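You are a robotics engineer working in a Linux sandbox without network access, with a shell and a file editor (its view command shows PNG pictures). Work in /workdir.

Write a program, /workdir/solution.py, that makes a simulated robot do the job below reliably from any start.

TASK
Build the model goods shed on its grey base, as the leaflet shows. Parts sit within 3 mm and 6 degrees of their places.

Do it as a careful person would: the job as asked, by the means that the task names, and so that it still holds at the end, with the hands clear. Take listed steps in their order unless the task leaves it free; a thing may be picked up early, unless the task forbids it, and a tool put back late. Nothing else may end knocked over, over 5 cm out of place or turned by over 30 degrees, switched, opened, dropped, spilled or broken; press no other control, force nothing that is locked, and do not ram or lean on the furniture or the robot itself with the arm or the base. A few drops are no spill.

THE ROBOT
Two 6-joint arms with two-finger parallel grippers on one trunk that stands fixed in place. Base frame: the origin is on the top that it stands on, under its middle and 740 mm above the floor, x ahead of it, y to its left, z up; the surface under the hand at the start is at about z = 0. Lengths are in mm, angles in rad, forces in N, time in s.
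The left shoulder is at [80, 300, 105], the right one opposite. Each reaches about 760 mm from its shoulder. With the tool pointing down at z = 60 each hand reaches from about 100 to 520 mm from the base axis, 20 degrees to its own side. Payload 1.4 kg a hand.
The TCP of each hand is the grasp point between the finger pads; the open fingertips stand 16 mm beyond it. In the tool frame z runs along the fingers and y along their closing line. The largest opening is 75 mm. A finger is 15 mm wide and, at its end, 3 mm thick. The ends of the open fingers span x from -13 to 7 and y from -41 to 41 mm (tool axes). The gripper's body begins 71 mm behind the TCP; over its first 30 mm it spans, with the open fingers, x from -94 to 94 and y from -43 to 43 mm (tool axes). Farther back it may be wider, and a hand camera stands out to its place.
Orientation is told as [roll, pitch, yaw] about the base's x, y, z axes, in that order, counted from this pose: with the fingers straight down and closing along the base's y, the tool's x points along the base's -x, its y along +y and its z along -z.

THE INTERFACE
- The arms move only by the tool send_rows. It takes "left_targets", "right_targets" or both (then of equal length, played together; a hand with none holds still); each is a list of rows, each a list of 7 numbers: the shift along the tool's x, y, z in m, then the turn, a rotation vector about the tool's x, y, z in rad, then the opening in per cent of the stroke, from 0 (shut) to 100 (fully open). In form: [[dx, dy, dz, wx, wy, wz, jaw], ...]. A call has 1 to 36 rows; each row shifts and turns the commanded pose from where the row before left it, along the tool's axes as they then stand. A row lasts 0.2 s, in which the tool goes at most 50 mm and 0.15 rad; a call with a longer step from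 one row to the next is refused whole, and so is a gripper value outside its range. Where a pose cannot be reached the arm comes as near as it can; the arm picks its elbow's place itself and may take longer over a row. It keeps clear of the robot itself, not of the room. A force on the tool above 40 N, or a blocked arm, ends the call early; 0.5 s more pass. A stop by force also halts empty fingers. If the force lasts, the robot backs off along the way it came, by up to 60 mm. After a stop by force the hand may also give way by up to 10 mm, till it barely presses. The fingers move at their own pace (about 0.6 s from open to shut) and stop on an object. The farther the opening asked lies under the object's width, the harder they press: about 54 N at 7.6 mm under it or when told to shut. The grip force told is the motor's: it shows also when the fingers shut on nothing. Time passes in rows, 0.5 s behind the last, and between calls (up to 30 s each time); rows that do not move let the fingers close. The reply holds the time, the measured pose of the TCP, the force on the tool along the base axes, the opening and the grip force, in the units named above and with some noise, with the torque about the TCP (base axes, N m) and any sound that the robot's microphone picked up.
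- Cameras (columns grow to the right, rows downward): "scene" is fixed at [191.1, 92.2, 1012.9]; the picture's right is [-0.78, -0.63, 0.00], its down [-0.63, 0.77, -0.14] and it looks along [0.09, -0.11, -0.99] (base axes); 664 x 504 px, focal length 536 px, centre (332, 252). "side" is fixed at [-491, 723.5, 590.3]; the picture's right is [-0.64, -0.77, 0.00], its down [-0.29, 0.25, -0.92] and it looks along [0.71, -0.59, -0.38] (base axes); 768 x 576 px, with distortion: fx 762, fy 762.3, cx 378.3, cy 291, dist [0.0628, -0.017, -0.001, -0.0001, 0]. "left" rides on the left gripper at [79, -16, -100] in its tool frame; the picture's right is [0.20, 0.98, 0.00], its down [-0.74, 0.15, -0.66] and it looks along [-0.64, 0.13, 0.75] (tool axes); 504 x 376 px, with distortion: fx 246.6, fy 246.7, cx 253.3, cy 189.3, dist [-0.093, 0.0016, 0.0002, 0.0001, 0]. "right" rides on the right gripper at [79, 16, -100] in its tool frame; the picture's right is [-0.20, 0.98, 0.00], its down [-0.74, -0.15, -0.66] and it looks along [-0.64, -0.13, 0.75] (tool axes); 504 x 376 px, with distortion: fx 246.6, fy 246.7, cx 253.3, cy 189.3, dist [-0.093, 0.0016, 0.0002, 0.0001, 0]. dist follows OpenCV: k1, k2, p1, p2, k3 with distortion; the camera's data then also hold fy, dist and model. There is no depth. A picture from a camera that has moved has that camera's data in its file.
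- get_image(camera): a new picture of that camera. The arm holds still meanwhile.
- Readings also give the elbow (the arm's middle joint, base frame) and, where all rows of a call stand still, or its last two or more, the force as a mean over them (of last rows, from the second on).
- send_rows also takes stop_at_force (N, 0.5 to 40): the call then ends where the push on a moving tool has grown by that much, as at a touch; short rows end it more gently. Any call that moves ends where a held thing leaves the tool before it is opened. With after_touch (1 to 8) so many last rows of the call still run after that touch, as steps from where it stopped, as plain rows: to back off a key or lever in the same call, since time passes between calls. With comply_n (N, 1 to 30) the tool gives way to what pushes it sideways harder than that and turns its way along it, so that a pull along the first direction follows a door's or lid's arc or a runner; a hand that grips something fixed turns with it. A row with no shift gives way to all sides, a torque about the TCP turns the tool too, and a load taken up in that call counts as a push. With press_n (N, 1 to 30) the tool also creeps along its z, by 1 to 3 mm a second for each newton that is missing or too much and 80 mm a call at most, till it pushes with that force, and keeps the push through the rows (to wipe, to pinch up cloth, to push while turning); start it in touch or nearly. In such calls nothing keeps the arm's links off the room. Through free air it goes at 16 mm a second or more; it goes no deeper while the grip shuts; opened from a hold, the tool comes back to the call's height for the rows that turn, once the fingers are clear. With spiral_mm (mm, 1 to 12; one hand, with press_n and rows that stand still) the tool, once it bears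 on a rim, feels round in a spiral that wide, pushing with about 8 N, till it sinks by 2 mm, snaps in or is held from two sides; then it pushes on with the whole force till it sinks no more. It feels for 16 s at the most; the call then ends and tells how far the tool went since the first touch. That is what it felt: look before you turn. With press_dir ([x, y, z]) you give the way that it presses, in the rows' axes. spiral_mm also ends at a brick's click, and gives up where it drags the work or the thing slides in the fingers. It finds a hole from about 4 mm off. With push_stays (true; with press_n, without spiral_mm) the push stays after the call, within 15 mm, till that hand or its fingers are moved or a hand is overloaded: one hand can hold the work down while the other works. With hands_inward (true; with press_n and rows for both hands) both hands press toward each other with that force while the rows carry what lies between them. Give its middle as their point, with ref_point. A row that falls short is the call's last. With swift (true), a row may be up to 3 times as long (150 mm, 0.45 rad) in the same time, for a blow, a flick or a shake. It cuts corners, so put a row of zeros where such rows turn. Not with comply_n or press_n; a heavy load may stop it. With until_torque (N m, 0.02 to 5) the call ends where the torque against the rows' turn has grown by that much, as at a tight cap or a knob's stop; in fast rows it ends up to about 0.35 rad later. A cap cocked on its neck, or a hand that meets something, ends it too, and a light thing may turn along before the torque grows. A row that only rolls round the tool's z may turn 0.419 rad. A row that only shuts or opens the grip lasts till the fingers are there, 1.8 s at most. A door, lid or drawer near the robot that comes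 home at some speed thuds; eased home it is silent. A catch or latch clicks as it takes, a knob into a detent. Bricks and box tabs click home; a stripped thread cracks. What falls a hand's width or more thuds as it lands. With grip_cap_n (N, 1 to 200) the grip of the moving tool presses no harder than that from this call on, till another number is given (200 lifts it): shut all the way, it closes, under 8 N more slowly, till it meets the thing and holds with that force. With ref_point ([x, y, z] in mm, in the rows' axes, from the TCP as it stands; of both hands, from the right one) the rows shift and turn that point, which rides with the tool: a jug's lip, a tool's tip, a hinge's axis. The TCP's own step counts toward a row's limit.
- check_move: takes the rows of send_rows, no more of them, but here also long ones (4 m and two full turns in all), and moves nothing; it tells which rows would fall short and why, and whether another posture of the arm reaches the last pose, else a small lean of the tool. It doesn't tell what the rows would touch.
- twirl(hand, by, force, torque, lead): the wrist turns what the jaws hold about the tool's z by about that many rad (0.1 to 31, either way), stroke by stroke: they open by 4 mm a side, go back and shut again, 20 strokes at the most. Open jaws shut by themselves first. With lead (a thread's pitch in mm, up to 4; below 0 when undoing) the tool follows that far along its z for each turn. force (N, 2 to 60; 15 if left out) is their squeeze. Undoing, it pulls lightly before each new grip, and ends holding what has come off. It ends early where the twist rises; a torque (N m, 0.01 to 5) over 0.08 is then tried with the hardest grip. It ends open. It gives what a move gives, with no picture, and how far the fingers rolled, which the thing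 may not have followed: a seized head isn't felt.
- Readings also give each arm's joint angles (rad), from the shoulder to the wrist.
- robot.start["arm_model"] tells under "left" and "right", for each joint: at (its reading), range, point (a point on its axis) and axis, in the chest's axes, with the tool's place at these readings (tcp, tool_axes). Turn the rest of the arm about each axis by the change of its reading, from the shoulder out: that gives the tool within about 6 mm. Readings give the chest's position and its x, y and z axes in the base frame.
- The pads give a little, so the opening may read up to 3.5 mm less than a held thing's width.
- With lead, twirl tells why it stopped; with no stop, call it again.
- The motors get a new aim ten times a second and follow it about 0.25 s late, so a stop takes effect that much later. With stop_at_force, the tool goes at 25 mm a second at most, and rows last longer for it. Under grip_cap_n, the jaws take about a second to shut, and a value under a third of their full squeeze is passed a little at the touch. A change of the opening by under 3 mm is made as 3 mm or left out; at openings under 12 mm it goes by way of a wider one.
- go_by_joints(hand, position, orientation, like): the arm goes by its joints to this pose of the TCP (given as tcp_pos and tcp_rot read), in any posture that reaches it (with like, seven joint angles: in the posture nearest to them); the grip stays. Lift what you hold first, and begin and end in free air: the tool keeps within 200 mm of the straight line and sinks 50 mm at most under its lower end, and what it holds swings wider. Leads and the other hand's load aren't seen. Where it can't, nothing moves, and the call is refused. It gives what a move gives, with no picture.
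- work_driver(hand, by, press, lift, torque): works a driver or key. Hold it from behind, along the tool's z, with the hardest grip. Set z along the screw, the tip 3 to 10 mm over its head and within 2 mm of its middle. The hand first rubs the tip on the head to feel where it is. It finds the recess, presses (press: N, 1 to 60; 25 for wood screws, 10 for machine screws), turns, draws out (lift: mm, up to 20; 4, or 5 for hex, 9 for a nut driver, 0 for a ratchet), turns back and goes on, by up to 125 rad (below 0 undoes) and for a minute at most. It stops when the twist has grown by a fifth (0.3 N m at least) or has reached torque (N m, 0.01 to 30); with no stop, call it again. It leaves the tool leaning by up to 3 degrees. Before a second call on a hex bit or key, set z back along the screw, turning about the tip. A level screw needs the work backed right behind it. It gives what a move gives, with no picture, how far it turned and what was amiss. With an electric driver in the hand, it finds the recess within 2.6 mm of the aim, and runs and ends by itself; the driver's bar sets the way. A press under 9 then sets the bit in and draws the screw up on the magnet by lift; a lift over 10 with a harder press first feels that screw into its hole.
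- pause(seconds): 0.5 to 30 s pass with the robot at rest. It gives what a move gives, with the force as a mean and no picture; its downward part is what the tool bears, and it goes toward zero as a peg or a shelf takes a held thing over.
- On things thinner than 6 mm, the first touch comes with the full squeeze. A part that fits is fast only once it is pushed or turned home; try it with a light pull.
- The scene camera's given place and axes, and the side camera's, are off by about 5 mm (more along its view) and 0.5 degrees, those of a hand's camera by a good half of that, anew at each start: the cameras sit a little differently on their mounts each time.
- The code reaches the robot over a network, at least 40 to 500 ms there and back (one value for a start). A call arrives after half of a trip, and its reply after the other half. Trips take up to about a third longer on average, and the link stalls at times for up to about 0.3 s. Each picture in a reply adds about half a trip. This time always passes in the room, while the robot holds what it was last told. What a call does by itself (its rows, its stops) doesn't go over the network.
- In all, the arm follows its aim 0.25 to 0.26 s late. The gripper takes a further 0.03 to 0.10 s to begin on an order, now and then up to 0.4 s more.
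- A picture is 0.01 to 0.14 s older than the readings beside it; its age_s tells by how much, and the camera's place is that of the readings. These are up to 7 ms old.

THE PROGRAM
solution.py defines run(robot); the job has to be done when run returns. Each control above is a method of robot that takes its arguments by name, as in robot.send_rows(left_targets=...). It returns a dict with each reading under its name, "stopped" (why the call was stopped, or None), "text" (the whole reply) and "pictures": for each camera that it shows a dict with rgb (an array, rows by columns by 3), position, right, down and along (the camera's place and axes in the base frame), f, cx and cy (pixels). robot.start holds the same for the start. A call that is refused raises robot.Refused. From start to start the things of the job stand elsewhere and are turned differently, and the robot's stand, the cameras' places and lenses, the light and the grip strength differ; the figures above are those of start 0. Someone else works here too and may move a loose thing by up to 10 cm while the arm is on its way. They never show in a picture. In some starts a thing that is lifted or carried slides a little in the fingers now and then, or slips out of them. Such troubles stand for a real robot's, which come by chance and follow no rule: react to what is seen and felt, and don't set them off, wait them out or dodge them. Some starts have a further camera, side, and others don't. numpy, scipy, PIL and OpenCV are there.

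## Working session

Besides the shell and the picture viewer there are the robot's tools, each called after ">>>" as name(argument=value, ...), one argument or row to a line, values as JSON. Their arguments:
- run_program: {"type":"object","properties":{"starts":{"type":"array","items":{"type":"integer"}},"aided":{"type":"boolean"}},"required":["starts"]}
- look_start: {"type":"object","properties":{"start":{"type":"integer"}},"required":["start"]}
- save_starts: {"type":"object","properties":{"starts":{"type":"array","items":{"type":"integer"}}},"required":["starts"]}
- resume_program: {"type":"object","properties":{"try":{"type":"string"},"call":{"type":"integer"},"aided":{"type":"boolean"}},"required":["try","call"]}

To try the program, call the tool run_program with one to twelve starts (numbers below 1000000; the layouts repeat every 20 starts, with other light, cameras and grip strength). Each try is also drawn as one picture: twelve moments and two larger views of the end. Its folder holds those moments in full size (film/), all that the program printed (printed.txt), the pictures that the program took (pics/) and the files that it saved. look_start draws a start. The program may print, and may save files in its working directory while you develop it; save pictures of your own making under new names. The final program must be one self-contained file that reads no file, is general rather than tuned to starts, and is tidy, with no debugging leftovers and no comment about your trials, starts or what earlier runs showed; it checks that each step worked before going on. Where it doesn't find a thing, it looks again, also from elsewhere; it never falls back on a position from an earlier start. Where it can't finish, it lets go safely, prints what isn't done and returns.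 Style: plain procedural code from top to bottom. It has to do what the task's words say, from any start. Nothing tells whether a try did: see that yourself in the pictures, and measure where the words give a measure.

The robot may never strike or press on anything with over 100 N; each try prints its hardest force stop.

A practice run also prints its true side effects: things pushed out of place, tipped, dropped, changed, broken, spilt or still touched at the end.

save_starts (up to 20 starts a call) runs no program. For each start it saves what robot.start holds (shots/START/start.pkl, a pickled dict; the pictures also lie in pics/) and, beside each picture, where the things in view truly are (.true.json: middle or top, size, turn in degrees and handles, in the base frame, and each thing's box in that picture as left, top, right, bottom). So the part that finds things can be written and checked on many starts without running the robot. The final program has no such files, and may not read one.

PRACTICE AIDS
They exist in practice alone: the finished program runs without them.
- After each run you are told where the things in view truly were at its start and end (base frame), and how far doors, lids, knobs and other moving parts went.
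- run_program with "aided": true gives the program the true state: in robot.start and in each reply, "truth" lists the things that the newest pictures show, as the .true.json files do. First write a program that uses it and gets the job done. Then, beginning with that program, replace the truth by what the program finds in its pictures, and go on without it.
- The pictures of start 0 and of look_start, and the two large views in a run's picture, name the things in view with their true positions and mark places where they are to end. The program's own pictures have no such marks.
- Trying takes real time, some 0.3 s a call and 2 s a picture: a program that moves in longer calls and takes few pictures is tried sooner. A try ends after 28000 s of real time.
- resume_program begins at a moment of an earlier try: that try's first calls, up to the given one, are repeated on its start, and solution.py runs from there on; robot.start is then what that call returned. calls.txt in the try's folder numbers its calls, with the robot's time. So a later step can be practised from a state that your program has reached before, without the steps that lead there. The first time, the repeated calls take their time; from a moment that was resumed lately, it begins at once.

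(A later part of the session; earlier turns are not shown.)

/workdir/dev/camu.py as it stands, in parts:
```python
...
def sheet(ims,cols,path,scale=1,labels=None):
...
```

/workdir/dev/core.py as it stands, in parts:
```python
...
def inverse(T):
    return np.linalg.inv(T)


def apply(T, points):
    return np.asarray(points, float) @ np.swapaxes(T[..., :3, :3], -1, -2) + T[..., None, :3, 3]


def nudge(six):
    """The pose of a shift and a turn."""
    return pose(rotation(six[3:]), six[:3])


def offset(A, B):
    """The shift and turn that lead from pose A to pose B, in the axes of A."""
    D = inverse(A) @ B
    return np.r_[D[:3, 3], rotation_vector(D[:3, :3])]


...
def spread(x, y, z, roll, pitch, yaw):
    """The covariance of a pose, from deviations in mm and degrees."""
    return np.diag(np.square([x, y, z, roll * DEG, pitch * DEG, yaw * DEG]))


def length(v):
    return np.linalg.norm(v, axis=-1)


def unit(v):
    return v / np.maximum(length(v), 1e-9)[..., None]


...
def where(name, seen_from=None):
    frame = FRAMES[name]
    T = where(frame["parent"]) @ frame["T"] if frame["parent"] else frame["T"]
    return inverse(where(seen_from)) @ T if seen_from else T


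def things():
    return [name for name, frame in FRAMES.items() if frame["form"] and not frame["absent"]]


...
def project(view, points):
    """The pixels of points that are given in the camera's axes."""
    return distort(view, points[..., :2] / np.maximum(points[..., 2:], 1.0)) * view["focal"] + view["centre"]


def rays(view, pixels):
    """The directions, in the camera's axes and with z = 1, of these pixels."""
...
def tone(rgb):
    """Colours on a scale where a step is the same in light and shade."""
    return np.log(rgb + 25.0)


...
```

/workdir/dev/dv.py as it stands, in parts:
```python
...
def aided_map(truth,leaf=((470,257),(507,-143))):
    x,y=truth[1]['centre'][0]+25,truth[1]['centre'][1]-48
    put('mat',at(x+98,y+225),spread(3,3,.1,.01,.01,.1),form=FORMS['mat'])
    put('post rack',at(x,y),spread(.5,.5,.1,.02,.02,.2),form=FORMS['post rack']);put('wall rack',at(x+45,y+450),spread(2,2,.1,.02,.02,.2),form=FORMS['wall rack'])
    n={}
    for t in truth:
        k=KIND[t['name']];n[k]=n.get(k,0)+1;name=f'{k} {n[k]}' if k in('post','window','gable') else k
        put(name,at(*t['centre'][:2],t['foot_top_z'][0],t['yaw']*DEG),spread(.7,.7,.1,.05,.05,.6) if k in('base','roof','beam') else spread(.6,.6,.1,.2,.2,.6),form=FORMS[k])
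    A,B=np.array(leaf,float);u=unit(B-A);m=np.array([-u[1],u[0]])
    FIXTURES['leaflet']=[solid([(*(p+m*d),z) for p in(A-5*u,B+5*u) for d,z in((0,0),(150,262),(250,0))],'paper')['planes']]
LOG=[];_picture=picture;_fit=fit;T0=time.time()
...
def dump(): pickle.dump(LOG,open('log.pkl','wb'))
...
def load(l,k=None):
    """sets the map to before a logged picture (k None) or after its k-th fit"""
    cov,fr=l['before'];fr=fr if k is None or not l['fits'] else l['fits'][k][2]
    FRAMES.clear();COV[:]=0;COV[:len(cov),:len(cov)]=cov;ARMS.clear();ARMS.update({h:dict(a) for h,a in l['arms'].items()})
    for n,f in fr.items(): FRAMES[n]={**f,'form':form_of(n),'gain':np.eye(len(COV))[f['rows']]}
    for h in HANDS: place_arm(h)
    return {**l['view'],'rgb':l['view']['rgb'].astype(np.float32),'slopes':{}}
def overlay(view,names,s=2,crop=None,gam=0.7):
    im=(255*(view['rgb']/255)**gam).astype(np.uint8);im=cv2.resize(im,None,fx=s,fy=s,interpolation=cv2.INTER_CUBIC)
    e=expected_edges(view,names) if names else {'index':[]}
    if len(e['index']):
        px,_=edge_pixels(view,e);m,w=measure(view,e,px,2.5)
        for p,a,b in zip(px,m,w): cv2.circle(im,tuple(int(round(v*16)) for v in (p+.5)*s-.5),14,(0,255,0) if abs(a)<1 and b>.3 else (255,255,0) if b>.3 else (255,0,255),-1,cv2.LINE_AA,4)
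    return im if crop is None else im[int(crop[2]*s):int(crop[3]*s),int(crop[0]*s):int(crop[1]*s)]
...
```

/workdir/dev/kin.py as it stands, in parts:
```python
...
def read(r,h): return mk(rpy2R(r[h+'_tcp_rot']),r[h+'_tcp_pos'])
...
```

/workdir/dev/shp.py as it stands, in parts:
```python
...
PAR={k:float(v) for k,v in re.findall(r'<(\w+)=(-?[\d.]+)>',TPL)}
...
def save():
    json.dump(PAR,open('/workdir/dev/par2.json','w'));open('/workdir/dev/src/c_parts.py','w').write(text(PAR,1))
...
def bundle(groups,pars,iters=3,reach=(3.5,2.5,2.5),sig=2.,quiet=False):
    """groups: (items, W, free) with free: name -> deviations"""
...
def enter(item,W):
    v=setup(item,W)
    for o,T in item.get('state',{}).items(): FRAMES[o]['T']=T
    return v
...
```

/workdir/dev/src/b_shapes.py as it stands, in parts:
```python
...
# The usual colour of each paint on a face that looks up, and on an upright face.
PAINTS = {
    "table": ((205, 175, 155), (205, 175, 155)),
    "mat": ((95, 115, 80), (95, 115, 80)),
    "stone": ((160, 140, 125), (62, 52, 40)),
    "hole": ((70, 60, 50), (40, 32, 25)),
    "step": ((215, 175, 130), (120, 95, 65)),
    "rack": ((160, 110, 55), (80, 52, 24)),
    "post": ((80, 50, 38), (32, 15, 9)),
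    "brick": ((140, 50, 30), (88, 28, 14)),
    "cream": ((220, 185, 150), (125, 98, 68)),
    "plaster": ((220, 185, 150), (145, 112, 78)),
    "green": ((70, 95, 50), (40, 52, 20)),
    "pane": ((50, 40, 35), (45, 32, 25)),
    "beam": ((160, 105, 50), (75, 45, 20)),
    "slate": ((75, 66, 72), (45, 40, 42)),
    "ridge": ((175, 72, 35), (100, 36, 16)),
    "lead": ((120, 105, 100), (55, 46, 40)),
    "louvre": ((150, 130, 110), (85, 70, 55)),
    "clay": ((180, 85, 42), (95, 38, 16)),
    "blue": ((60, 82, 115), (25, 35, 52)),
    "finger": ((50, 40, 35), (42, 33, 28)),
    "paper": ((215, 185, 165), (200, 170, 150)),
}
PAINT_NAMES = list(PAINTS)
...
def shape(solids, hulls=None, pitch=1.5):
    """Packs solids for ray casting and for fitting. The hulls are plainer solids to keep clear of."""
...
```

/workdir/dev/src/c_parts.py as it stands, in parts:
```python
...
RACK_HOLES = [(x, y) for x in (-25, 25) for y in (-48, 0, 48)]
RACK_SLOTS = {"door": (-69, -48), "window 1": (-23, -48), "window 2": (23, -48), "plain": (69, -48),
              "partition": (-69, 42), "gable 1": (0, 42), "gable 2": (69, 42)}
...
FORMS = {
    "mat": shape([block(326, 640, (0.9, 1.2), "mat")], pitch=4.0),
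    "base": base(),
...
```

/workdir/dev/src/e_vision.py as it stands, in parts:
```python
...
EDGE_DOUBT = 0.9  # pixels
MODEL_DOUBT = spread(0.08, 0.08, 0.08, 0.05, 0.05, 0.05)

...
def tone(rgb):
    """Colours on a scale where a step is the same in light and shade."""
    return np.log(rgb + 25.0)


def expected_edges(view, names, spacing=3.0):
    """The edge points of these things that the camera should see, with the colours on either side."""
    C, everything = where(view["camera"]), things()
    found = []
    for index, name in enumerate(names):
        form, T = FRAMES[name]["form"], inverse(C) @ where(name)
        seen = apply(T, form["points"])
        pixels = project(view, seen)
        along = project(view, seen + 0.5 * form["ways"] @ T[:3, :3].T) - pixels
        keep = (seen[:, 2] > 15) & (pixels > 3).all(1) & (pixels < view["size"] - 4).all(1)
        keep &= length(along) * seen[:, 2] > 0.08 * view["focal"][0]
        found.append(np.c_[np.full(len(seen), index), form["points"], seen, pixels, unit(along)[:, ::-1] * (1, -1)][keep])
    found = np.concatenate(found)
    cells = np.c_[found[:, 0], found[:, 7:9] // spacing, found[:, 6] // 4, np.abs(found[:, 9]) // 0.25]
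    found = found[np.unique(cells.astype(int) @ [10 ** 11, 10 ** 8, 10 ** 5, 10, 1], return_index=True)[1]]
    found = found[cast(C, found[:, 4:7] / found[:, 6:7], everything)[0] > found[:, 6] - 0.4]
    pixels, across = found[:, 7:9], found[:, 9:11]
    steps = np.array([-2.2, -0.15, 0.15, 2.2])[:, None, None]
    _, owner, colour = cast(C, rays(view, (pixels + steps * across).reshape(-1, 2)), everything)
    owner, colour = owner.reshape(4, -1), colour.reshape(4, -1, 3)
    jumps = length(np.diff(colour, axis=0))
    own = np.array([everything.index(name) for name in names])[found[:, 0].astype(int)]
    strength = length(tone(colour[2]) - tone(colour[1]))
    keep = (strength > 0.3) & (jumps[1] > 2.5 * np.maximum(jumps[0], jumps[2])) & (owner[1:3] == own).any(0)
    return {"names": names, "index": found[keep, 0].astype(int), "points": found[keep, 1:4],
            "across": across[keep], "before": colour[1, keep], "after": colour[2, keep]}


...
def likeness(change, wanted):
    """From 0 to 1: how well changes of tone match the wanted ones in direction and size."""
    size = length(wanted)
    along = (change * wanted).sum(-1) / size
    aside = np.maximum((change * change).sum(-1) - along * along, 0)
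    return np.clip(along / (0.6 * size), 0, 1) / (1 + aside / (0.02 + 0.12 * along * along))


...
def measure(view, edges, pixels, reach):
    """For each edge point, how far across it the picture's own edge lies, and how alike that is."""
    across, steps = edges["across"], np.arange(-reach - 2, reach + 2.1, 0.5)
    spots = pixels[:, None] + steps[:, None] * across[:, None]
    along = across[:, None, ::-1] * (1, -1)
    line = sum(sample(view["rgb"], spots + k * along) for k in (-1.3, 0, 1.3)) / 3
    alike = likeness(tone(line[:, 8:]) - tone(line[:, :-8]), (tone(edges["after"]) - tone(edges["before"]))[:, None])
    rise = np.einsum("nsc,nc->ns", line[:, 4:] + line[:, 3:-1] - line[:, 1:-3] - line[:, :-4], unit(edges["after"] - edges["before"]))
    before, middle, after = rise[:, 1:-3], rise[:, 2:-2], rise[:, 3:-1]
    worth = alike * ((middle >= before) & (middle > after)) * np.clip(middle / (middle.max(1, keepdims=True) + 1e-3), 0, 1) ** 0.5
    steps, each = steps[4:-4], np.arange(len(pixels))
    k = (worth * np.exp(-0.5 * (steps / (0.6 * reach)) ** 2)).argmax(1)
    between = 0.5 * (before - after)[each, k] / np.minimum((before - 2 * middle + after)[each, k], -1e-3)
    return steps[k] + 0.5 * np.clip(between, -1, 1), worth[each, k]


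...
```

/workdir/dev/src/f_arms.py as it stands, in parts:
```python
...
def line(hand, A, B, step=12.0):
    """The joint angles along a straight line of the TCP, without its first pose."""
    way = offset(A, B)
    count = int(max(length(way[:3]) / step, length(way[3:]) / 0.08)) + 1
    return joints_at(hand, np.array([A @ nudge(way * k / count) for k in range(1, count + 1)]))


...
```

View /workdir/v/a.png

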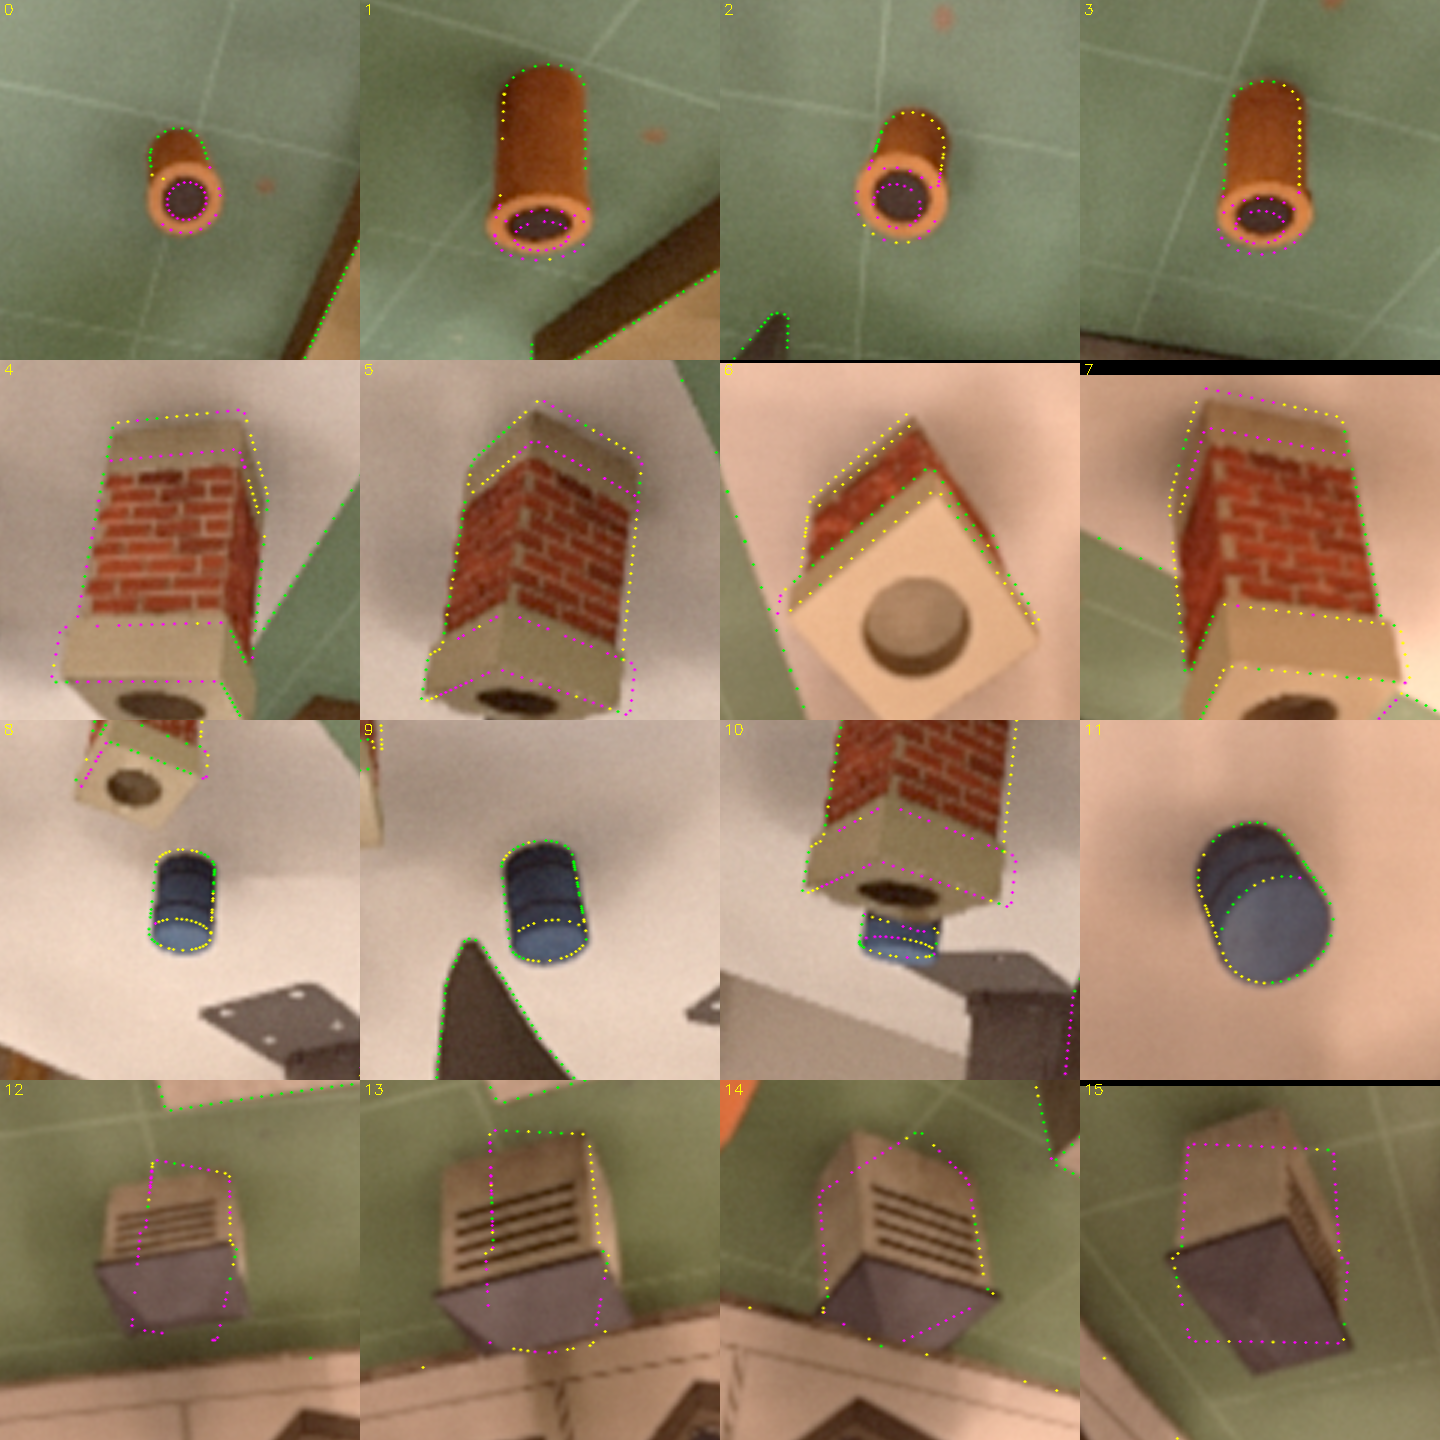

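```bash
cd /workdir/dev; cat > t2.py <<'E'
from shp import *
items,W=pickle.load(open('g9.pkl','rb'))
# vent from the corners of its cap
def ground(i,px,z):
    v=enter(items[i],W);C=where('cam');c=project(v,apply(inverse(C),[W['vent'][:3,3]+(0,0,15)]))[0].astype(int)
    d=rays(v,np.array(px)/3.+c-60)@C[:3,:3].T;return C[:3,3]+d*((z-C[2,3])/d[:,2])[:,None]
for z in (20,22,24): print(z,ground(45,[(1168-1080,1254-1080),(1287-1080,1218-1080),(1354-1080,1346-1080),(1253-1080,1374-1080)],z).round(1).tolist(),ground(41,[(435-360,1294-1080),(605-360,1252-1080)],z).round(1).tolist())
E
time python t2.py
```

```text
20 [[463.8, -50.3, 20.0], [447.1, -51.1, 20.0], [445.6, -25.8, 20.0], [462.9, -24.4, 20.0]] [[451.6, -57.4, 20.0], [450.3, -31.8, 20.0]]
22 [[462.8, -51.9, 22.0], [446.5, -52.8, 22.0], [445.1, -28.1, 22.0], [461.9, -26.7, 22.0]] [[449.2, -56.4, 22.0], [447.9, -31.5, 22.0]]
24 [[461.8, -53.6, 24.0], [445.9, -54.4, 24.0], [444.5, -30.4, 24.0], [461.0, -29.0, 24.0]] [[446.8, -55.3, 24.0], [445.5, -31.1, 24.0]]
real	0m0.925s
user	0m1.047s
sys	0m0.072s
```

```bash
cd /workdir/dev; cat > t2.py <<'E'
from shp import *
items,W=pickle.load(open('g9.pkl','rb'))
W['vent']=at(453.4,-41.9,1.2,93*DEG);PAR.update(nl=21,nw=14,n1=22.5,ncl=12,ncw=8,hw=19.5,hc=22,h0=8)
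W['roof']=W['roof']  # square collar must be at +x
print(apply(W['roof'],[(49,0,0)]))
W['beam'][2,3]=1.2
free={n:(T.copy(),(3,3,.6,.05,.05,5) if n in('vent','pot','barrel','chimney','roof','beam') else (1,1,.2,.05,.05,1) if n in('base','mat') else (.4,.4,.1,.4,.4,.5)) for n,T in W.items()}
bundle([(items,W,free)],'nl nw n1 ncl ncw nr n2 hw hc h0 h1 h2 ar az or o1 orr oz od bl bw bh bp rl rw re rr rgw rgb rgs rgz vx vl vw cx cl cz ci cf'.split(),4)
save();pickle.dump((items,W,free),open('g9b.pkl','wb'))
E
time python t2.py
```

```text
[[ 385.51 -218.32    0.07]]
it 0 median miss 0.351 44346
it 1 median miss 0.2 43796
it 2 median miss 0.184 44463
it 3 median miss 0.178 44470
nl=21.46(0.26) nw=13.63(0.23) n1=23.73(0.52) ncl=12.40(0.06) ncw=8.44(0.06) nr=6.14(0.24) n2=29.84(0.52) hw=19.57(0.03) hc=21.88(0.03) h0=7.95(0.06) h1=31.87(0.07) h2=40.73(0.06) ar=10.57(0.02) az=28.54(0.09) or=5.91(0.04) o1=18.49(0.60) orr=6.82(0.08) oz=20.87(0.13) od=4.20(0.17) bl=75.92(0.07) bw=5.03(0.02) bh=9.77(0.05) bp=13.78(0.08) rl=82.13(0.04) rw=56.36(0.04) re=2.90(0.22) rr=42.18(0.21) rgw=6.11(0.01) rgb=33.98(1.42) rgs=47.10(0.21) rgz=46.59(2.00) vx=47.15(0.05) vl=14.96(0.02) vw=10.96(0.02) cx=49.99(0.05) cl=13.99(0.02) cz=51.30(0.21) ci=7.22(0.04) cf=42.73(0.21)
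{'mat': 0.89, 'wall rack': 0.89, 'base': 0.98, 'door': 0.49, 'window': 0.58, 'plain': 0.68, 'partition': 0.68, 'gable': 0.64, 'beam': 0.82, 'roof': 0.82, 'pot': 0.61, 'vent': 0.61, 'finger -1': 0.87, 'finger 1': 0.87, 'post rack': 0.96, 'post': 0.78, 'chimney': 0.88, 'barrel': 0.94}
real	0m28.562s
user	0m52.843s
sys	0m0.621s
```

```bash
cd /workdir/dev; cat >> shp.py <<'E'
def cast2(C,directions,names):
    count=len(directions);falling=directions@C[2,:3]
    depth=np.where(falling<-1e-3,(-0.3-C[2,3])/np.minimum(falling,-1e-3),1e4)
    owner,paint,normal=np.full(count,-1),np.zeros(count,int),np.tile([0,0,1.],(count,1))
    for index,name in enumerate(names):
        form,T=FRAMES[name]["form"],where(name);local=inverse(T)@C
        origin,ways=local[:3,3],directions@local[:3,:3].T+1e-9
        a,b=(form["low"]-0.1-origin)/ways,(form["high"]+0.1-origin)/ways
        enter,leave=np.minimum(a,b).max(1),np.maximum(a,b).min(1);near=np.flatnonzero((enter<leave)&(leave>0)&(enter<depth))
        if not len(near): continue
        normals=form["planes"][...,:3];rate=(ways[near]@normals.reshape(-1,3).T).reshape(len(near),*normals.shape[:2])+1e-12
        reach=-(normals@origin+form["planes"][...,3])/rate;entering=np.where(rate<0,reach,-1e9);enter=entering.max(2)
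        enter[(enter>np.where(rate>0,reach,1e9).min(2))|(enter<0)]=1e9
        first,each=enter.argmin(1),np.arange(len(near));hit=enter[each,first]<depth[near];face,chosen=entering[each,first].argmax(1)[hit],near[hit]
        depth[chosen],owner[chosen]=enter[each,first][hit],index;paint[chosen]=form["paints"][first[hit],face];normal[chosen]=normals[first[hit],face]@T[:3,:3].T
    return depth,owner,paint,normal
def patches(v,step=2):
    """mean colour of each visible face: thing, paint, normal, camera-axes normal, ray facing, count, colour, depth"""
    C=where(v['camera']);px=np.mgrid[0:v['size'][1]:step,0:v['size'][0]:step][::-1].transpose(1,2,0).astype(float);d=rays(v,px.reshape(-1,2));names=things()
    depth,owner,paint,normal=cast2(C,d,names);lab=np.unique(np.c_[owner,paint,(normal*4).round()],axis=0,return_inverse=True)[1].reshape(px.shape[:2]).astype(np.float32)
    k=np.ones((3,3),np.uint8);pure=(cv2.erode(lab,k)==cv2.dilate(lab,k)).ravel();col=v['rgb'][::step,::step].reshape(-1,3);out=[];P=apply(C,d*depth[:,None])
    for l in np.unique(lab):
        s=np.flatnonzero((lab.ravel()==l)&pure&(depth<(450 if C[2,3]<600 else 2000))&((owner>=0)|((P[:,0]>100)&(P[:,0]<420)&(np.abs(P[:,1])<230))))
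        if len(s)>=3: out.append((names[owner[s[0]]] if owner[s[0]]>=0 else 'table',PAINT_NAMES[paint[s[0]]],normal[s[0]],normal[s[0]]@C[:3,:3],-float(unit(d[s].mean(0))@(normal[s[0]]@C[:3,:3])),len(s),np.median(col[s],0) if PAINT_NAMES[paint[s[0]]] in('table','mat') else col[s].mean(0),float(depth[s].mean())))
    return out
E
cat > t2.py <<'E'
from shp import *
items,W,free=pickle.load(open('g9b.pkl','rb'))
S=[patches(enter(it,W)) for it in items];pickle.dump(S,open('s9.pkl','wb'))
E
time python t2.py; cat > t3.py <<'E'
from shp import *
from scipy.optimize import least_squares
S=pickle.load(open('s9.pkl','rb'))
R=[(i,PAINT_NAMES.index(p[1]),p[2],p[3],p[4],p[5],p[6]) for i,s in enumerate(S) for p in s]
vi=np.array([r[0] for r in R]);pi=np.array([r[1] for r in R]);N=np.array([r[2] for r in R]);Nc=np.array([r[3] for r in R]);fr=np.array([r[4] for r in R]);cnt=np.array([r[5] for r in R]);col=np.array([r[6] for r in R])
w=np.sqrt(np.minimum(cnt,30)/30);y=tone(col)
def run(feats,nm):
    X=np.c_[np.eye(len(PAINTS))[pi],np.eye(len(S))[vi],feats];ww=w.copy()
    for _ in range(4):
        A=np.r_[X*ww[:,None],0.05*np.eye(X.shape[1])[len(PAINTS):len(PAINTS)+len(S)]];c=np.linalg.lstsq(A,np.r_[y*ww[:,None],np.zeros((len(S),3))],rcond=None)[0];r=y-X@c;ww=w/np.sqrt(1+(length(r)/0.25)**2)
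    print(nm,'rms',np.sqrt(((r.mean(1)*w)**2).sum()/(w**2).sum()).round(3),'med',np.median(np.abs(r.mean(1))).round(3),c[-feats.shape[1]:].T.round(2).tolist());return c,r
up=np.clip(N[:,2],0,1);hd=np.clip(-Nc[:,2],0,1)
run(np.c_[up],'up');run(np.c_[up,hd],'up,head');run(np.c_[up,fr],'up,ray');run(np.c_[up,hd,N[:,:2]],'up,head,xy');run(np.c_[up,up**2,hd,hd**2,up*hd],'quad');c,r=run(np.c_[up,up**2,hd,hd**2,up*hd,N[:,:2]],'quad,xy')
c,r=run(np.c_[up,hd],'up,head')
for k,p in enumerate(PAINT_NAMES):
    s=pi==k
    if s.any(): print(p,s.sum(),'top',(np.exp(c[k]+c[-2]+0.75*c[-1])-25).round(),'side',(np.exp(c[k]+0.4*c[-1])-25).round(),PAINTS[p],'sd',r[s].mean(1).std().round(2),'slope up/head',np.linalg.lstsq(np.c_[up[s],hd[s],np.ones(s.sum())]*w[s,None],r[s].mean(1)*w[s],rcond=None)[0][:2].round(2))
print(c[len(PAINTS):-2].round(2).T)
E
python t3.py
```

```text
up rms 0.21 med 0.127 [[0.61], [0.67], [0.74]]
up,head rms 0.196 med 0.126 [[0.63, 0.24], [0.68, 0.26], [0.75, 0.27]]
up,ray rms 0.202 med 0.132 [[0.62, 0.22], [0.67, 0.27], [0.75, 0.29]]
up,head,xy rms 0.192 med 0.119 [[0.63, 0.22, -0.02, 0.11], [0.69, 0.26, -0.01, 0.11], [0.76, 0.27, -0.01, 0.11]]
quad rms 0.192 med 0.117 [[1.39, -0.83, 0.77, -0.58, 0.01], [1.44, -0.81, 0.85, -0.63, -0.0], [1.48, -0.82, 0.92, -0.71, 0.04]]
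quad,xy rms 0.187 med 0.112 [[1.37, -0.79, 0.74, -0.53, -0.02, 0.0, 0.1], [1.43, -0.79, 0.84, -0.6, -0.04, 0.01, 0.1], [1.49, -0.8, 0.91, -0.67, -0.0, 0.02, 0.1]]
up,head rms 0.196 med 0.126 [[0.63, 0.24], [0.68, 0.26], [0.75, 0.27]]
table 35 top [241. 197. 165.] side [106.  77.  56.] ((205, 175, 155), (205, 175, 155)) sd 0.12 slope up/head [-0.  0.]
mat 60 top [114. 118.  82.] side [43. 41. 21.] ((95, 115, 80), (95, 115, 80)) sd 0.08 slope up/head [ 0.01 -0.06]
stone 111 top [169. 136. 111.] side [70. 49. 33.] ((160, 140, 125), (62, 52, 40)) sd 0.24 slope up/head [ 0.3 -0.3]
hole 18 top [73. 50. 38.] side [23. 10.  2.] ((70, 60, 50), (40, 32, 25)) sd 0.23 slope up/head [-790710.34       0.19]
step 16 top [254. 204. 152.] side [112.  80.  51.] ((215, 175, 130), (120, 95, 65)) sd 0.1 slope up/head [ 0.03 -0.12]
rack 108 top [166. 110.  61.] side [69. 37. 12.] ((160, 110, 55), (80, 52, 24)) sd 0.14 slope up/head [-0.03 -0.23]
post 103 top [88. 51. 42.] side [31. 10.  4.] ((80, 50, 38), (32, 15, 9)) sd 0.16 slope up/head [ 0.05 -0.28]
brick 127 top [209.  87.  59.] side [90. 27. 11.] ((140, 50, 30), (88, 28, 14)) sd 0.16 slope up/head [-20.06  -0.09]
cream 177 top [215. 165. 119.] side [93. 63. 37.] ((220, 185, 150), (125, 98, 68)) sd 0.24 slope up/head [-0.21 -0.06]
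plaster 15 top [327. 252. 190.] side [148. 103.  67.] ((220, 185, 150), (145, 112, 78)) sd 0.13 slope up/head [1410.01   -0.24]
green 12 top [91. 91. 56.] side [32. 28. 10.] ((70, 95, 50), (40, 52, 20)) sd 0.08 slope up/head [240.46  -0.27]
pane 24 top [145. 104.  82.] side [58. 35. 21.] ((50, 40, 35), (45, 32, 25)) sd 0.18 slope up/head [ 1.98 -0.32]
beam 54 top [151.  96.  49.] side [61. 31.  7.] ((160, 105, 50), (75, 45, 20)) sd 0.25 slope up/head [ 0.45 -0.09]
slate 90 top [96. 77. 75.] side [34. 22. 18.] ((75, 66, 72), (45, 40, 42)) sd 0.19 slope up/head [0.16 0.03]
ridge 39 top [203.  80.  42.] side [87. 23.  4.] ((175, 72, 35), (100, 36, 16)) sd 0.15 slope up/head [-0.23 -0.21]
lead 45 top [125.  95.  84.] side [49. 30. 22.] ((120, 105, 100), (55, 46, 40)) sd 0.24 slope up/head [-0.11 -0.1 ]
louvre 43 top [190. 156. 123.] side [80. 58. 38.] ((150, 130, 110), (85, 70, 55)) sd 0.22 slope up/head [155446.89     -0.14]
clay 4 top [220.  97.  44.] side [95. 31.  5.] ((180, 85, 42), (95, 38, 16)) sd 0.12 slope up/head [-0.01 -0.36]
blue 33 top [ 81.  88. 107.] side [27. 27. 31.] ((60, 82, 115), (25, 35, 52)) sd 0.19 slope up/head [-0.29 -0.32]
finger 247 top [170. 132. 113.] side [71. 47. 34.] ((50, 40, 35), (42, 33, 28)) sd 0.24 slope up/head [-1.11  0.62]
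[[-0.02 -0.01  0.01  0.14 -0.06 -0.11  0.01 -0.17 -0.05 -0.05  0.03 -0.03  0.02 -0.08 -0.17  0.05 -0.01 -0.13 -0.17 -0.11 -0.06 -0.08  0.1  -0.05 -0.06  0.02 -0.   -0.09 -0.04 -0.08 -0.05  0.02
   0.05  0.05  0.06 -0.03  0.11  0.07  0.12  0.04  0.07  0.04 -0.06  0.02 -0.1  -0.01  0.1   0.03  0.09  0.11 -0.04  0.16  0.    0.15  0.03 -0.03 -0.05  0.06  0.05  0.13]
 [ 0.05  0.07  0.08  0.21 -0.02 -0.07  0.07 -0.11 -0.   -0.    0.09  0.03  0.1  -0.01 -0.1   0.11  0.05 -0.08 -0.11 -0.06 -0.02 -0.02  0.18  0.01 -0.01  0.08  0.05 -0.03  0.02 -0.02  0.   -0.05
  -0.02 -0.02 -0.02 -0.11  0.04  0.01  0.04 -0.03  0.01 -0.03 -0.12 -0.03 -0.16 -0.07  0.03 -0.02  0.05  0.05 -0.1   0.11 -0.03  0.08 -0.02 -0.09 -0.1  -0.01 -0.01  0.09]
 [ 0.06  0.07  0.1   0.24  0.01 -0.02  0.12 -0.07  0.04  0.05  0.13  0.09  0.16  0.03 -0.06  0.12  0.06 -0.04 -0.08 -0.04  0.01  0.04  0.21  0.05  0.03  0.12  0.07 -0.01  0.04  0.02  0.04 -0.08
  -0.06 -0.05 -0.06 -0.13 -0.   -0.02 -0.   -0.08 -0.03 -0.08 -0.15 -0.07 -0.19 -0.09 -0.01 -0.06  0.02  0.01 -0.14  0.07 -0.04  0.03 -0.06 -0.12 -0.13 -0.04 -0.04  0.05]]
real	0m17.951s
user	0m31.699s
sys	0m0.749s
```

```bash
cd /workdir/dev; cat >> t3.py <<'E'
g=c[len(PAINTS):-2];g=g-g.mean(0);y2=y-g[vi]
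print()
for k,p in enumerate(PAINT_NAMES):
    out=[]
    for lo,hi in((.95,1.1),(.5,.95),(-1,.1)):
        s=(pi==k)&(N[:,2]>lo)&(N[:,2]<hi)
        if s.any():
            m=np.median(y2[s],0);d=y2[s]-m;out.append(f'{(np.exp(m)-25).round().astype(int).tolist()} n{s.sum()} L{d.mean(1).std():.2f} c{(d[:,0]-d[:,1]).std():.2f},{(d[:,2]-d[:,1]).std():.2f}')
        else: out.append('-')
    print(p,' | '.join(out))
E
python t3.py | tail -21
```

```text
table [224, 184, 154] n35 L0.13 c0.04,0.02 | - | -
mat [105, 110, 76] n60 L0.09 c0.02,0.02 | - | -
stone [180, 143, 120] n46 L0.10 c0.01,0.02 | - | [54, 37, 23] n65 L0.19 c0.04,0.04
hole [66, 43, 31] n18 L0.25 c0.07,0.02 | - | -
step [233, 183, 136] n16 L0.09 c0.03,0.01 | - | -
rack [156, 101, 55] n54 L0.12 c0.01,0.03 | - | [72, 39, 13] n54 L0.12 c0.03,0.03
post [111, 65, 41] n1 L0.00 c0.00,0.00 | - | [32, 11, 4] n88 L0.10 c0.06,0.05
brick - | - | [91, 28, 12] n127 L0.17 c0.06,0.04
cream [164, 122, 88] n61 L0.25 c0.03,0.04 | [195, 148, 114] n28 L0.13 c0.02,0.02 | [111, 77, 45] n88 L0.18 c0.04,0.04
plaster - | - | [157, 114, 77] n15 L0.16 c0.04,0.04
green - | - | [29, 22, 7] n12 L0.14 c0.08,0.07
pane - | - | [58, 36, 22] n24 L0.14 c0.03,0.05
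beam - | [157, 99, 55] n24 L0.22 c0.04,0.12 | [51, 24, 6] n30 L0.15 c0.04,0.05
slate - | [76, 60, 56] n81 L0.17 c0.03,0.02 | [9, 7, 4] n9 L0.36 c0.13,0.03
ridge [176, 69, 30] n17 L0.12 c0.03,0.02 | - | [102, 28, 9] n22 L0.08 c0.03,0.04
lead [109, 83, 71] n15 L0.15 c0.01,0.01 | - | [59, 38, 28] n30 L0.28 c0.07,0.03
louvre - | - | [90, 66, 45] n43 L0.20 c0.03,0.04
clay [230, 110, 47] n2 L0.03 c0.00,0.00 | - | [107, 36, 7] n2 L0.03 c0.00,0.04
blue [72, 79, 95] n11 L0.09 c0.02,0.02 | - | [42, 42, 52] n22 L0.12 c0.03,0.02
finger - | - | [68, 44, 29] n247 L0.29 c0.04,0.03
paper - | - | -
```

```bash
cd /workdir/dev; python - <<'E'
import re
s=open('src/b_shapes.py').read()
a=s.index('PAINTS = {');b=s.index('PAINT_NAMES')
s=s[:a]+'''PAINTS = {
    "table": ((224, 184, 154), (224, 184, 154)),
    "mat": ((105, 110, 76), (105, 110, 76)),
    "stone": ((180, 143, 120), (54, 37, 23)),
    "hole": ((66, 45, 34), (36, 24, 16)),
    "step": ((233, 183, 136), (120, 85, 55)),
    "rack": ((156, 101, 55), (72, 39, 13)),
    "post": ((70, 38, 26), (32, 11, 4)),
    "brick": ((150, 58, 34), (91, 28, 12)),
    "cream": ((205, 158, 118), (111, 77, 45)),
    "plaster": ((225, 175, 130), (150, 108, 72)),
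    "green": ((70, 72, 36), (40, 38, 12)),
    "pane": ((70, 48, 34), (58, 36, 22)),
    "beam": ((165, 104, 56), (56, 27, 7)),
    "slate": ((82, 65, 61), (44, 31, 26)),
    "ridge": ((176, 69, 30), (102, 28, 9)),
    "lead": ((115, 88, 75), (56, 36, 26)),
    "louvre": ((170, 135, 105), (98, 68, 45)),
    "clay": ((225, 108, 47), (107, 36, 7)),
    "blue": ((72, 79, 95), (36, 36, 45)),
    "finger": ((52, 36, 27), (46, 31, 22)),
}
'''+s[b:]
open('src/b_shapes.py','w').write(s)
s=open('src/e_vision.py').read()
s=s.replace('''MODEL_DOUBT =''','''GAMMA = 1.0
HUES = 3.0
TONE_AXES = np.array([[0.58, 0.58, 0.58], [0.71 * HUES, -0.71 * HUES, 0], [0.41 * HUES, 0.41 * HUES, -0.82 * HUES]], np.float32).T
ASIDE = (0.1, 0.15)
WEAKEST = 0.5
MODEL_DOUBT =''',1)
s=s.replace('''    """Colours on a scale where a step is the same in light and shade."""
    return np.log(rgb + 25.0)''','''    """Colours as brightness and two hues, on a scale where a step is the same in light and shade."""
    return np.log(rgb + 25.0) @ TONE_AXES''')
s=s.replace("(strength > 0.3)","(strength > WEAKEST)").replace("(0.02 + 0.12 * along * along)","(ASIDE[0] + ASIDE[1] * along * along)")
a=s.index('    alike = likeness(tone(line');b=s.index('    steps, each = steps[4:-4]')
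s=s[:a]+'''    tones, line = tone(line), (line / 255) ** GAMMA
    alike = likeness(tones[:, 8:] - tones[:, :-8], (tone(edges["after"]) - tone(edges["before"]))[:, None])
    rise, way = line[:, 4:] + line[:, 3:-1] - line[:, 1:-3] - line[:, :-4], unit(line[:, 8:] - line[:, :-8])
    before, middle, after = [(rise[:, k:k + way.shape[1]] * way).sum(2) for k in (1, 2, 3)]
    worth = alike * ((middle >= before) & (middle > after))
    worth *= np.clip(middle / ((middle * alike).max(1, keepdims=True) + 1e-4), 0, 1) ** 0.5
'''+s[b:]
open('src/e_vision.py','w').write(s)
s=open('dv.py').read().replace("'paper')","'lead')");open('dv.py','w').write(s)
E
cat > t4.py <<'E'
from shp import *
items,W,free=pickle.load(open('g9b.pkl','rb'));dv.place_arm=lambda h:None
def sethues(h): dv.TONE_AXES=np.array([[.58,.58,.58],[.71*h,-.71*h,0],[.41*h,.41*h,-.82*h]],np.float32).T
cases=[(i,n) for n,idx in (('door',(0,2,3)),('window 1',(2,4)),('gable 2',(5,6,8,9)),('partition',(0,3)),('beam',(11,13,15,16)),('pot',(17,18,21,22)),('chimney',(24,25,31,34)),('barrel',(28,39)),('vent',(40,43,44,45)),('roof',(48,52,57)),('base',(46,47))) for i in idx]
for h,aside,weak in ((1,(.02,.12),.3),(2,(.06,.15),.45),(3,(.1,.15),.5),(3,(.25,.1),.7),(4.5,(.3,.12),.8)):
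    sethues(h);dv.ASIDE=aside;dv.WEAKEST=weak;rng=np.random.default_rng(0);E=[];Sh=[];F=[]
    for i,n in cases:
        for rep in range(2):
            v=enter(items[i],W);COV[:]=0;sp=spread(5,5,.5,.1,.1,6);put(n,W[n]@nudge(np.sqrt(np.diag(sp))*rng.normal(size=6)),sp)
            c,s=dv._fit(v,[n])[n];E.append(length(offset(W[n],where(n))[:3]));Sh.append(s)
        v=enter(items[i],W);COV[:]=0;a=rng.random()*7;put(n,at(28*np.cos(a),28*np.sin(a))@W[n]@at(yaw=.6),spread(3,3,.5,.1,.1,3));c,s=dv._fit(v,[n])[n];F.append(s)
    E,Sh,F=map(np.array,(E,Sh,F));print(h,aside,weak,'ok',(E<1.5).mean().round(2),'med err',np.median(E).round(2),'share',np.percentile(Sh[E<1.5],[5,25,50]).round(2),'false',np.percentile(F,[50,75,95]).round(2),[cases[k//2] for k in np.flatnonzero(E>=1.5)],flush=True)
E
time python t4.py
```

```text
1 (0.02, 0.12) 0.3 ok 0.85 med err 0.59 share [0.41 0.58 0.86] false [0.06 0.1  0.23] [(6, 'gable 2'), (6, 'gable 2'), (0, 'partition'), (3, 'partition'), (15, 'beam'), (16, 'beam'), (16, 'beam'), (40, 'vent'), (43, 'vent'), (43, 'vent')]
2 (0.06, 0.15) 0.45 ok 0.88 med err 0.54 share [0.41 0.53 0.86] false [0.03 0.1  0.19] [(0, 'door'), (6, 'gable 2'), (6, 'gable 2'), (0, 'partition'), (3, 'partition'), (16, 'beam'), (43, 'vent'), (43, 'vent')]
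3 (0.1, 0.15) 0.5 ok 0.9 med err 0.54 share [0.45 0.57 0.81] false [0.04 0.08 0.21] [(0, 'door'), (6, 'gable 2'), (6, 'gable 2'), (0, 'partition'), (16, 'beam'), (43, 'vent'), (43, 'vent')]
3 (0.25, 0.1) 0.7 ok 0.88 med err 0.52 share [0.49 0.6  0.87] false [0.03 0.07 0.21] [(6, 'gable 2'), (6, 'gable 2'), (0, 'partition'), (0, 'partition'), (3, 'partition'), (16, 'beam'), (43, 'vent'), (43, 'vent')]
4.5 (0.3, 0.12) 0.8 ok 0.87 med err 0.52 share [0.5  0.69 0.86] false [0.03 0.11 0.2 ] [(0, 'door'), (6, 'gable 2'), (6, 'gable 2'), (0, 'partition'), (0, 'partition'), (3, 'partition'), (16, 'beam'), (43, 'vent'), (43, 'vent')]
real	0m39.610s
user	1m17.911s
sys	0m0.130s
```

```bash
cd /workdir/dev; sed -i 's/^ASIDE = .*/ASIDE = (0.2, 0.12)/; s/^WEAKEST = .*/WEAKEST = 0.6/' src/e_vision.py; cat > t2.py <<'E'
from shp import *
import copy
P0=dict(PAR)
for g in (1.0,1.6,2.2):
    dv.GAMMA=g;PAR.update(P0);items,W,free=pickle.load(open('g9b.pkl','rb'));print('GAMMA',g)
    bundle([(items,W,free)],'pw ph bx by sw qx qy qz rx ry pl pt pz pbl pbz gl gs gn gz gd hw hc h2 ar az or orr oz bl bw rl rw rgw cl ci fz'.split(),3,reach=(3,2.5))
    print({n:round(W[n][2,3],1) for n in ('mat','base','roof','beam','vent','pot','chimney','barrel')})
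E
time python t2.py
```

```text
GAMMA 1.0
it 0 median miss 0.181 45519
it 1 median miss 0.168 45793
it 2 median miss 0.167 46120
pw=7.82(0.01) ph=74.52(0.11) bx=102.00(0.02) by=62.12(0.02) sw=16.19(0.02) qx=82.07(0.03) qy=84.89(0.05) qz=13.93(0.11) rx=42.10(0.03) ry=67.95(0.05) pl=58.58(0.06) pt=5.63(0.02) pz=60.87(0.08) pbl=55.56(0.06) pbz=59.07(0.09) gl=34.97(0.04) gs=71.10(0.12) gn=5.55(0.02) gz=91.89(0.12) gd=79.67(0.13) hw=19.57(0.03) hc=21.87(0.03) h2=40.74(0.05) ar=10.58(0.02) az=28.46(0.09) or=5.90(0.03) orr=6.76(0.04) oz=20.84(0.10) bl=76.02(0.07) bw=5.02(0.02) rl=82.13(0.03) rw=56.35(0.02) rgw=6.13(0.01) cl=13.97(0.02) ci=7.22(0.03) fz=13.43(0.06)
{'mat': 0.9, 'wall rack': 0.92, 'base': 0.98, 'door': 0.62, 'window': 0.74, 'plain': 0.8, 'partition': 0.65, 'gable': 0.72, 'beam': 0.89, 'roof': 0.83, 'pot': 0.9, 'vent': 0.6, 'finger -1': 0.88, 'finger 1': 0.89, 'post rack': 0.96, 'post': 0.82, 'chimney': 0.89, 'barrel': 0.91}
{'mat': np.float64(-0.5), 'base': np.float64(-0.3), 'roof': np.float64(0.6), 'beam': np.float64(0.7), 'vent': np.float64(0.8), 'pot': np.float64(1.1), 'chimney': np.float64(1.1), 'barrel': np.float64(1.2)}
GAMMA 1.6
it 0 median miss 0.218 45435
it 1 median miss 0.145 45036
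it 2 median miss 0.143 45781
pw=7.98(0.01) ph=74.79(0.11) bx=101.90(0.02) by=61.98(0.02) sw=16.64(0.02) qx=81.97(0.03) qy=84.91(0.05) qz=13.95(0.11) rx=41.89(0.03) ry=67.91(0.05) pl=58.70(0.06) pt=5.53(0.02) pz=61.03(0.08) pbl=55.81(0.06) pbz=59.33(0.09) gl=35.18(0.04) gs=71.23(0.12) gn=5.51(0.02) gz=92.14(0.12) gd=79.87(0.12) hw=19.77(0.03) hc=21.79(0.03) h2=40.71(0.05) ar=10.72(0.02) az=28.64(0.10) or=6.04(0.03) orr=6.68(0.04) oz=20.93(0.10) bl=76.07(0.07) bw=4.99(0.02) rl=82.18(0.03) rw=56.41(0.02) rgw=6.05(0.01) cl=13.92(0.02) ci=6.97(0.03) fz=13.32(0.06)
{'mat': 0.88, 'wall rack': 0.93, 'base': 0.99, 'door': 0.6, 'window': 0.7, 'plain': 0.79, 'partition': 0.67, 'gable': 0.72, 'beam': 0.88, 'roof': 0.83, 'pot': 0.86, 'vent': 0.58, 'finger -1': 0.89, 'finger 1': 0.88, 'post rack': 0.97, 'post': 0.83, 'chimney': 0.88, 'barrel': 0.87}
{'mat': np.float64(-0.3), 'base': np.float64(-0.1), 'roof': np.float64(0.8), 'beam': np.float64(0.9), 'vent': np.float64(1.0), 'pot': np.float64(1.1), 'chimney': np.float64(1.2), 'barrel': np.float64(1.1)}
GAMMA 2.2
it 0 median miss 0.336 45334
it 1 median miss 0.154 44300
it 2 median miss 0.15 45250
pw=8.09(0.01) ph=74.94(0.11) bx=101.81(0.02) by=61.85(0.02) sw=16.97(0.02) qx=81.88(0.03) qy=84.89(0.05) qz=13.95(0.11) rx=41.73(0.03) ry=67.89(0.05) pl=58.77(0.06) pt=5.47(0.02) pz=61.08(0.08) pbl=55.94(0.06) pbz=59.51(0.11) gl=35.35(0.04) gs=71.27(0.12) gn=5.49(0.02) gz=92.25(0.12) gd=79.95(0.13) hw=19.88(0.03) hc=21.74(0.03) h2=40.70(0.05) ar=10.83(0.02) az=28.77(0.10) or=6.12(0.03) orr=6.59(0.04) oz=21.00(0.11) bl=76.09(0.07) bw=4.93(0.02) rl=82.22(0.03) rw=56.46(0.02) rgw=5.97(0.01) cl=13.87(0.02) ci=6.75(0.03) fz=13.22(0.06)
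{'mat': 0.88, 'wall rack': 0.94, 'base': 0.99, 'door': 0.62, 'window': 0.67, 'plain': 0.75, 'partition': 0.66, 'gable': 0.72, 'beam': 0.84, 'roof': 0.81, 'pot': 0.82, 'vent': 0.55, 'finger -1': 0.88, 'finger 1': 0.88, 'post rack': 0.98, 'post': 0.82, 'chimney': 0.88, 'barrel': 0.85}
{'mat': np.float64(-0.2), 'base': np.float64(-0.0), 'roof': np.float64(0.8), 'beam': np.float64(1.0), 'vent': np.float64(1.2), 'pot': np.float64(1.1), 'chimney': np.float64(1.3), 'barrel': np.float64(1.1)}
real	0m48.501s
user	1m30.324s
sys	0m0.498s
```

```bash
cd /workdir/dev; sed -i 's/^GAMMA = .*/GAMMA = 1.7/' src/e_vision.py; sed -i 's/(0.9, 1.2), "mat"/(<mz=0.9> - 0.3, <mz>), "mat"/' parts.tpl; cat > t2.py <<'E'
from shp import *
items,W,free=pickle.load(open('g9b.pkl','rb'))
for n in ('mat','base','roof','beam','vent','pot','chimney','barrel'):
    d=W[n][2,3];W[n][2,3]=0;free[n]=(W[n].copy(),(2,2,.03,.03,.03,3))
for k in 'h0 h1 h2 az o1 oz n1 n2'.split(): PAR[k]+=1.1
for k in 'bh bp re rr rgb rgs rgz cz cf'.split(): PAR[k]+=0.7
PAR['rgz']=PAR['rgs']+.3
bundle([(items,W,free)],[p for p in PAR if p not in('rwi','rri','pk','rgz','rgb')],4,reach=(3,2.5))
save();pickle.dump((items,W,free),open('g9c.pkl','wb'))
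ims=[overlay(v:=enter(items[i],W),things(),3,(130,340,0,210)) for i in (0,1,3,6,8,43)]
sheet(ims,3,'/workdir/v/a.png',1)
E
time python t2.py
```

```text
it 0 median miss 0.258 44423
it 1 median miss 0.132 44599
it 2 median miss 0.129 44746
it 3 median miss 0.128 45052
fz=13.72(0.25) f0=7.04(0.17) k0=-4.01(0.23) i0=-0.34(0.09) t0=2.50(0.10) f1=7.49(0.17) k1=-15.80(0.37) i1=-0.46(0.09) t1=4.53(0.14) f2=7.48(0.12) k2=-27.94(0.40) i2=0.26(0.10) t2=6.96(0.12) bx=101.85(0.02) by=61.94(0.02) sw=16.70(0.02) stx0=-63.86(0.10) stx1=-24.19(0.13) sty0=-57.89(0.11) sty1=-48.66(0.09) qx=81.91(0.03) qy=85.01(0.05) qz=13.71(0.08) qs=7.56(0.04) ql=61.15(0.20) qm=73.45(0.17) core=5.59(0.30) coret=3.65(0.11) ph=74.40(0.08) rib=2.71(0.26) ribt=4.99(0.10) pw=8.00(0.01) pl=58.78(0.06) pt=5.51(0.02) pz=61.02(0.08) pbl=55.91(0.06) pbz=59.28(0.09) gl=35.30(0.04) gs=71.25(0.11) gn=5.50(0.02) gz=92.26(0.11) gd=79.99(0.12) rl=82.06(0.04) rw=56.20(0.03) re=4.01(0.08) rr=42.97(0.09) rgw=6.03(0.01) rgs=47.84(0.08) vx=47.01(0.05) vl=14.86(0.02) vw=10.86(0.02) cx=49.97(0.04) cl=13.86(0.02) cz=51.99(0.07) ci=6.68(0.04) cf=42.99(0.08) mz=0.66(0.07) rx=41.88(0.03) ry=67.85(0.05) rh=18.14(0.07) wl=26.40(0.14) wt=5.83(0.14) w0=24.95(0.18) w1=49.68(0.14) wsl=29.47(0.25) ws0=21.99(0.18) dl=29.58(0.10) dt=6.28(0.22) d1=40.58(0.76) dll=33.96(0.30) d2=42.22(0.16) bl=75.98(0.07) bw=4.97(0.02) bh=11.39(0.08) bp=14.95(0.09) hw=19.70(0.03) h0=8.50(0.06) h1=32.58(0.07) hc=21.82(0.03) h2=41.36(0.06) nl=22.10(0.24) nw=13.82(0.24) n1=24.88(0.10) ncl=12.43(0.05) ncw=8.53(0.03) nr=6.10(0.22) n2=31.11(0.12) ar=10.72(0.02) az=28.98(0.08) or=6.06(0.03) o1=19.55(0.68) orr=6.67(0.04) oz=22.03(0.08) od=4.39(0.08)
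{'mat': 0.87, 'wall rack': 0.93, 'base': 0.99, 'door': 0.79, 'window': 0.71, 'plain': 0.79, 'partition': 0.66, 'gable': 0.74, 'beam': 0.88, 'roof': 0.82, 'pot': 0.84, 'vent': 0.62, 'finger -1': 0.88, 'finger 1': 0.89, 'post rack': 0.97, 'post': 0.86, 'chimney': 0.87, 'barrel': 0.86}
real	0m24.450s
user	0m41.982s
sys	0m0.555s
```

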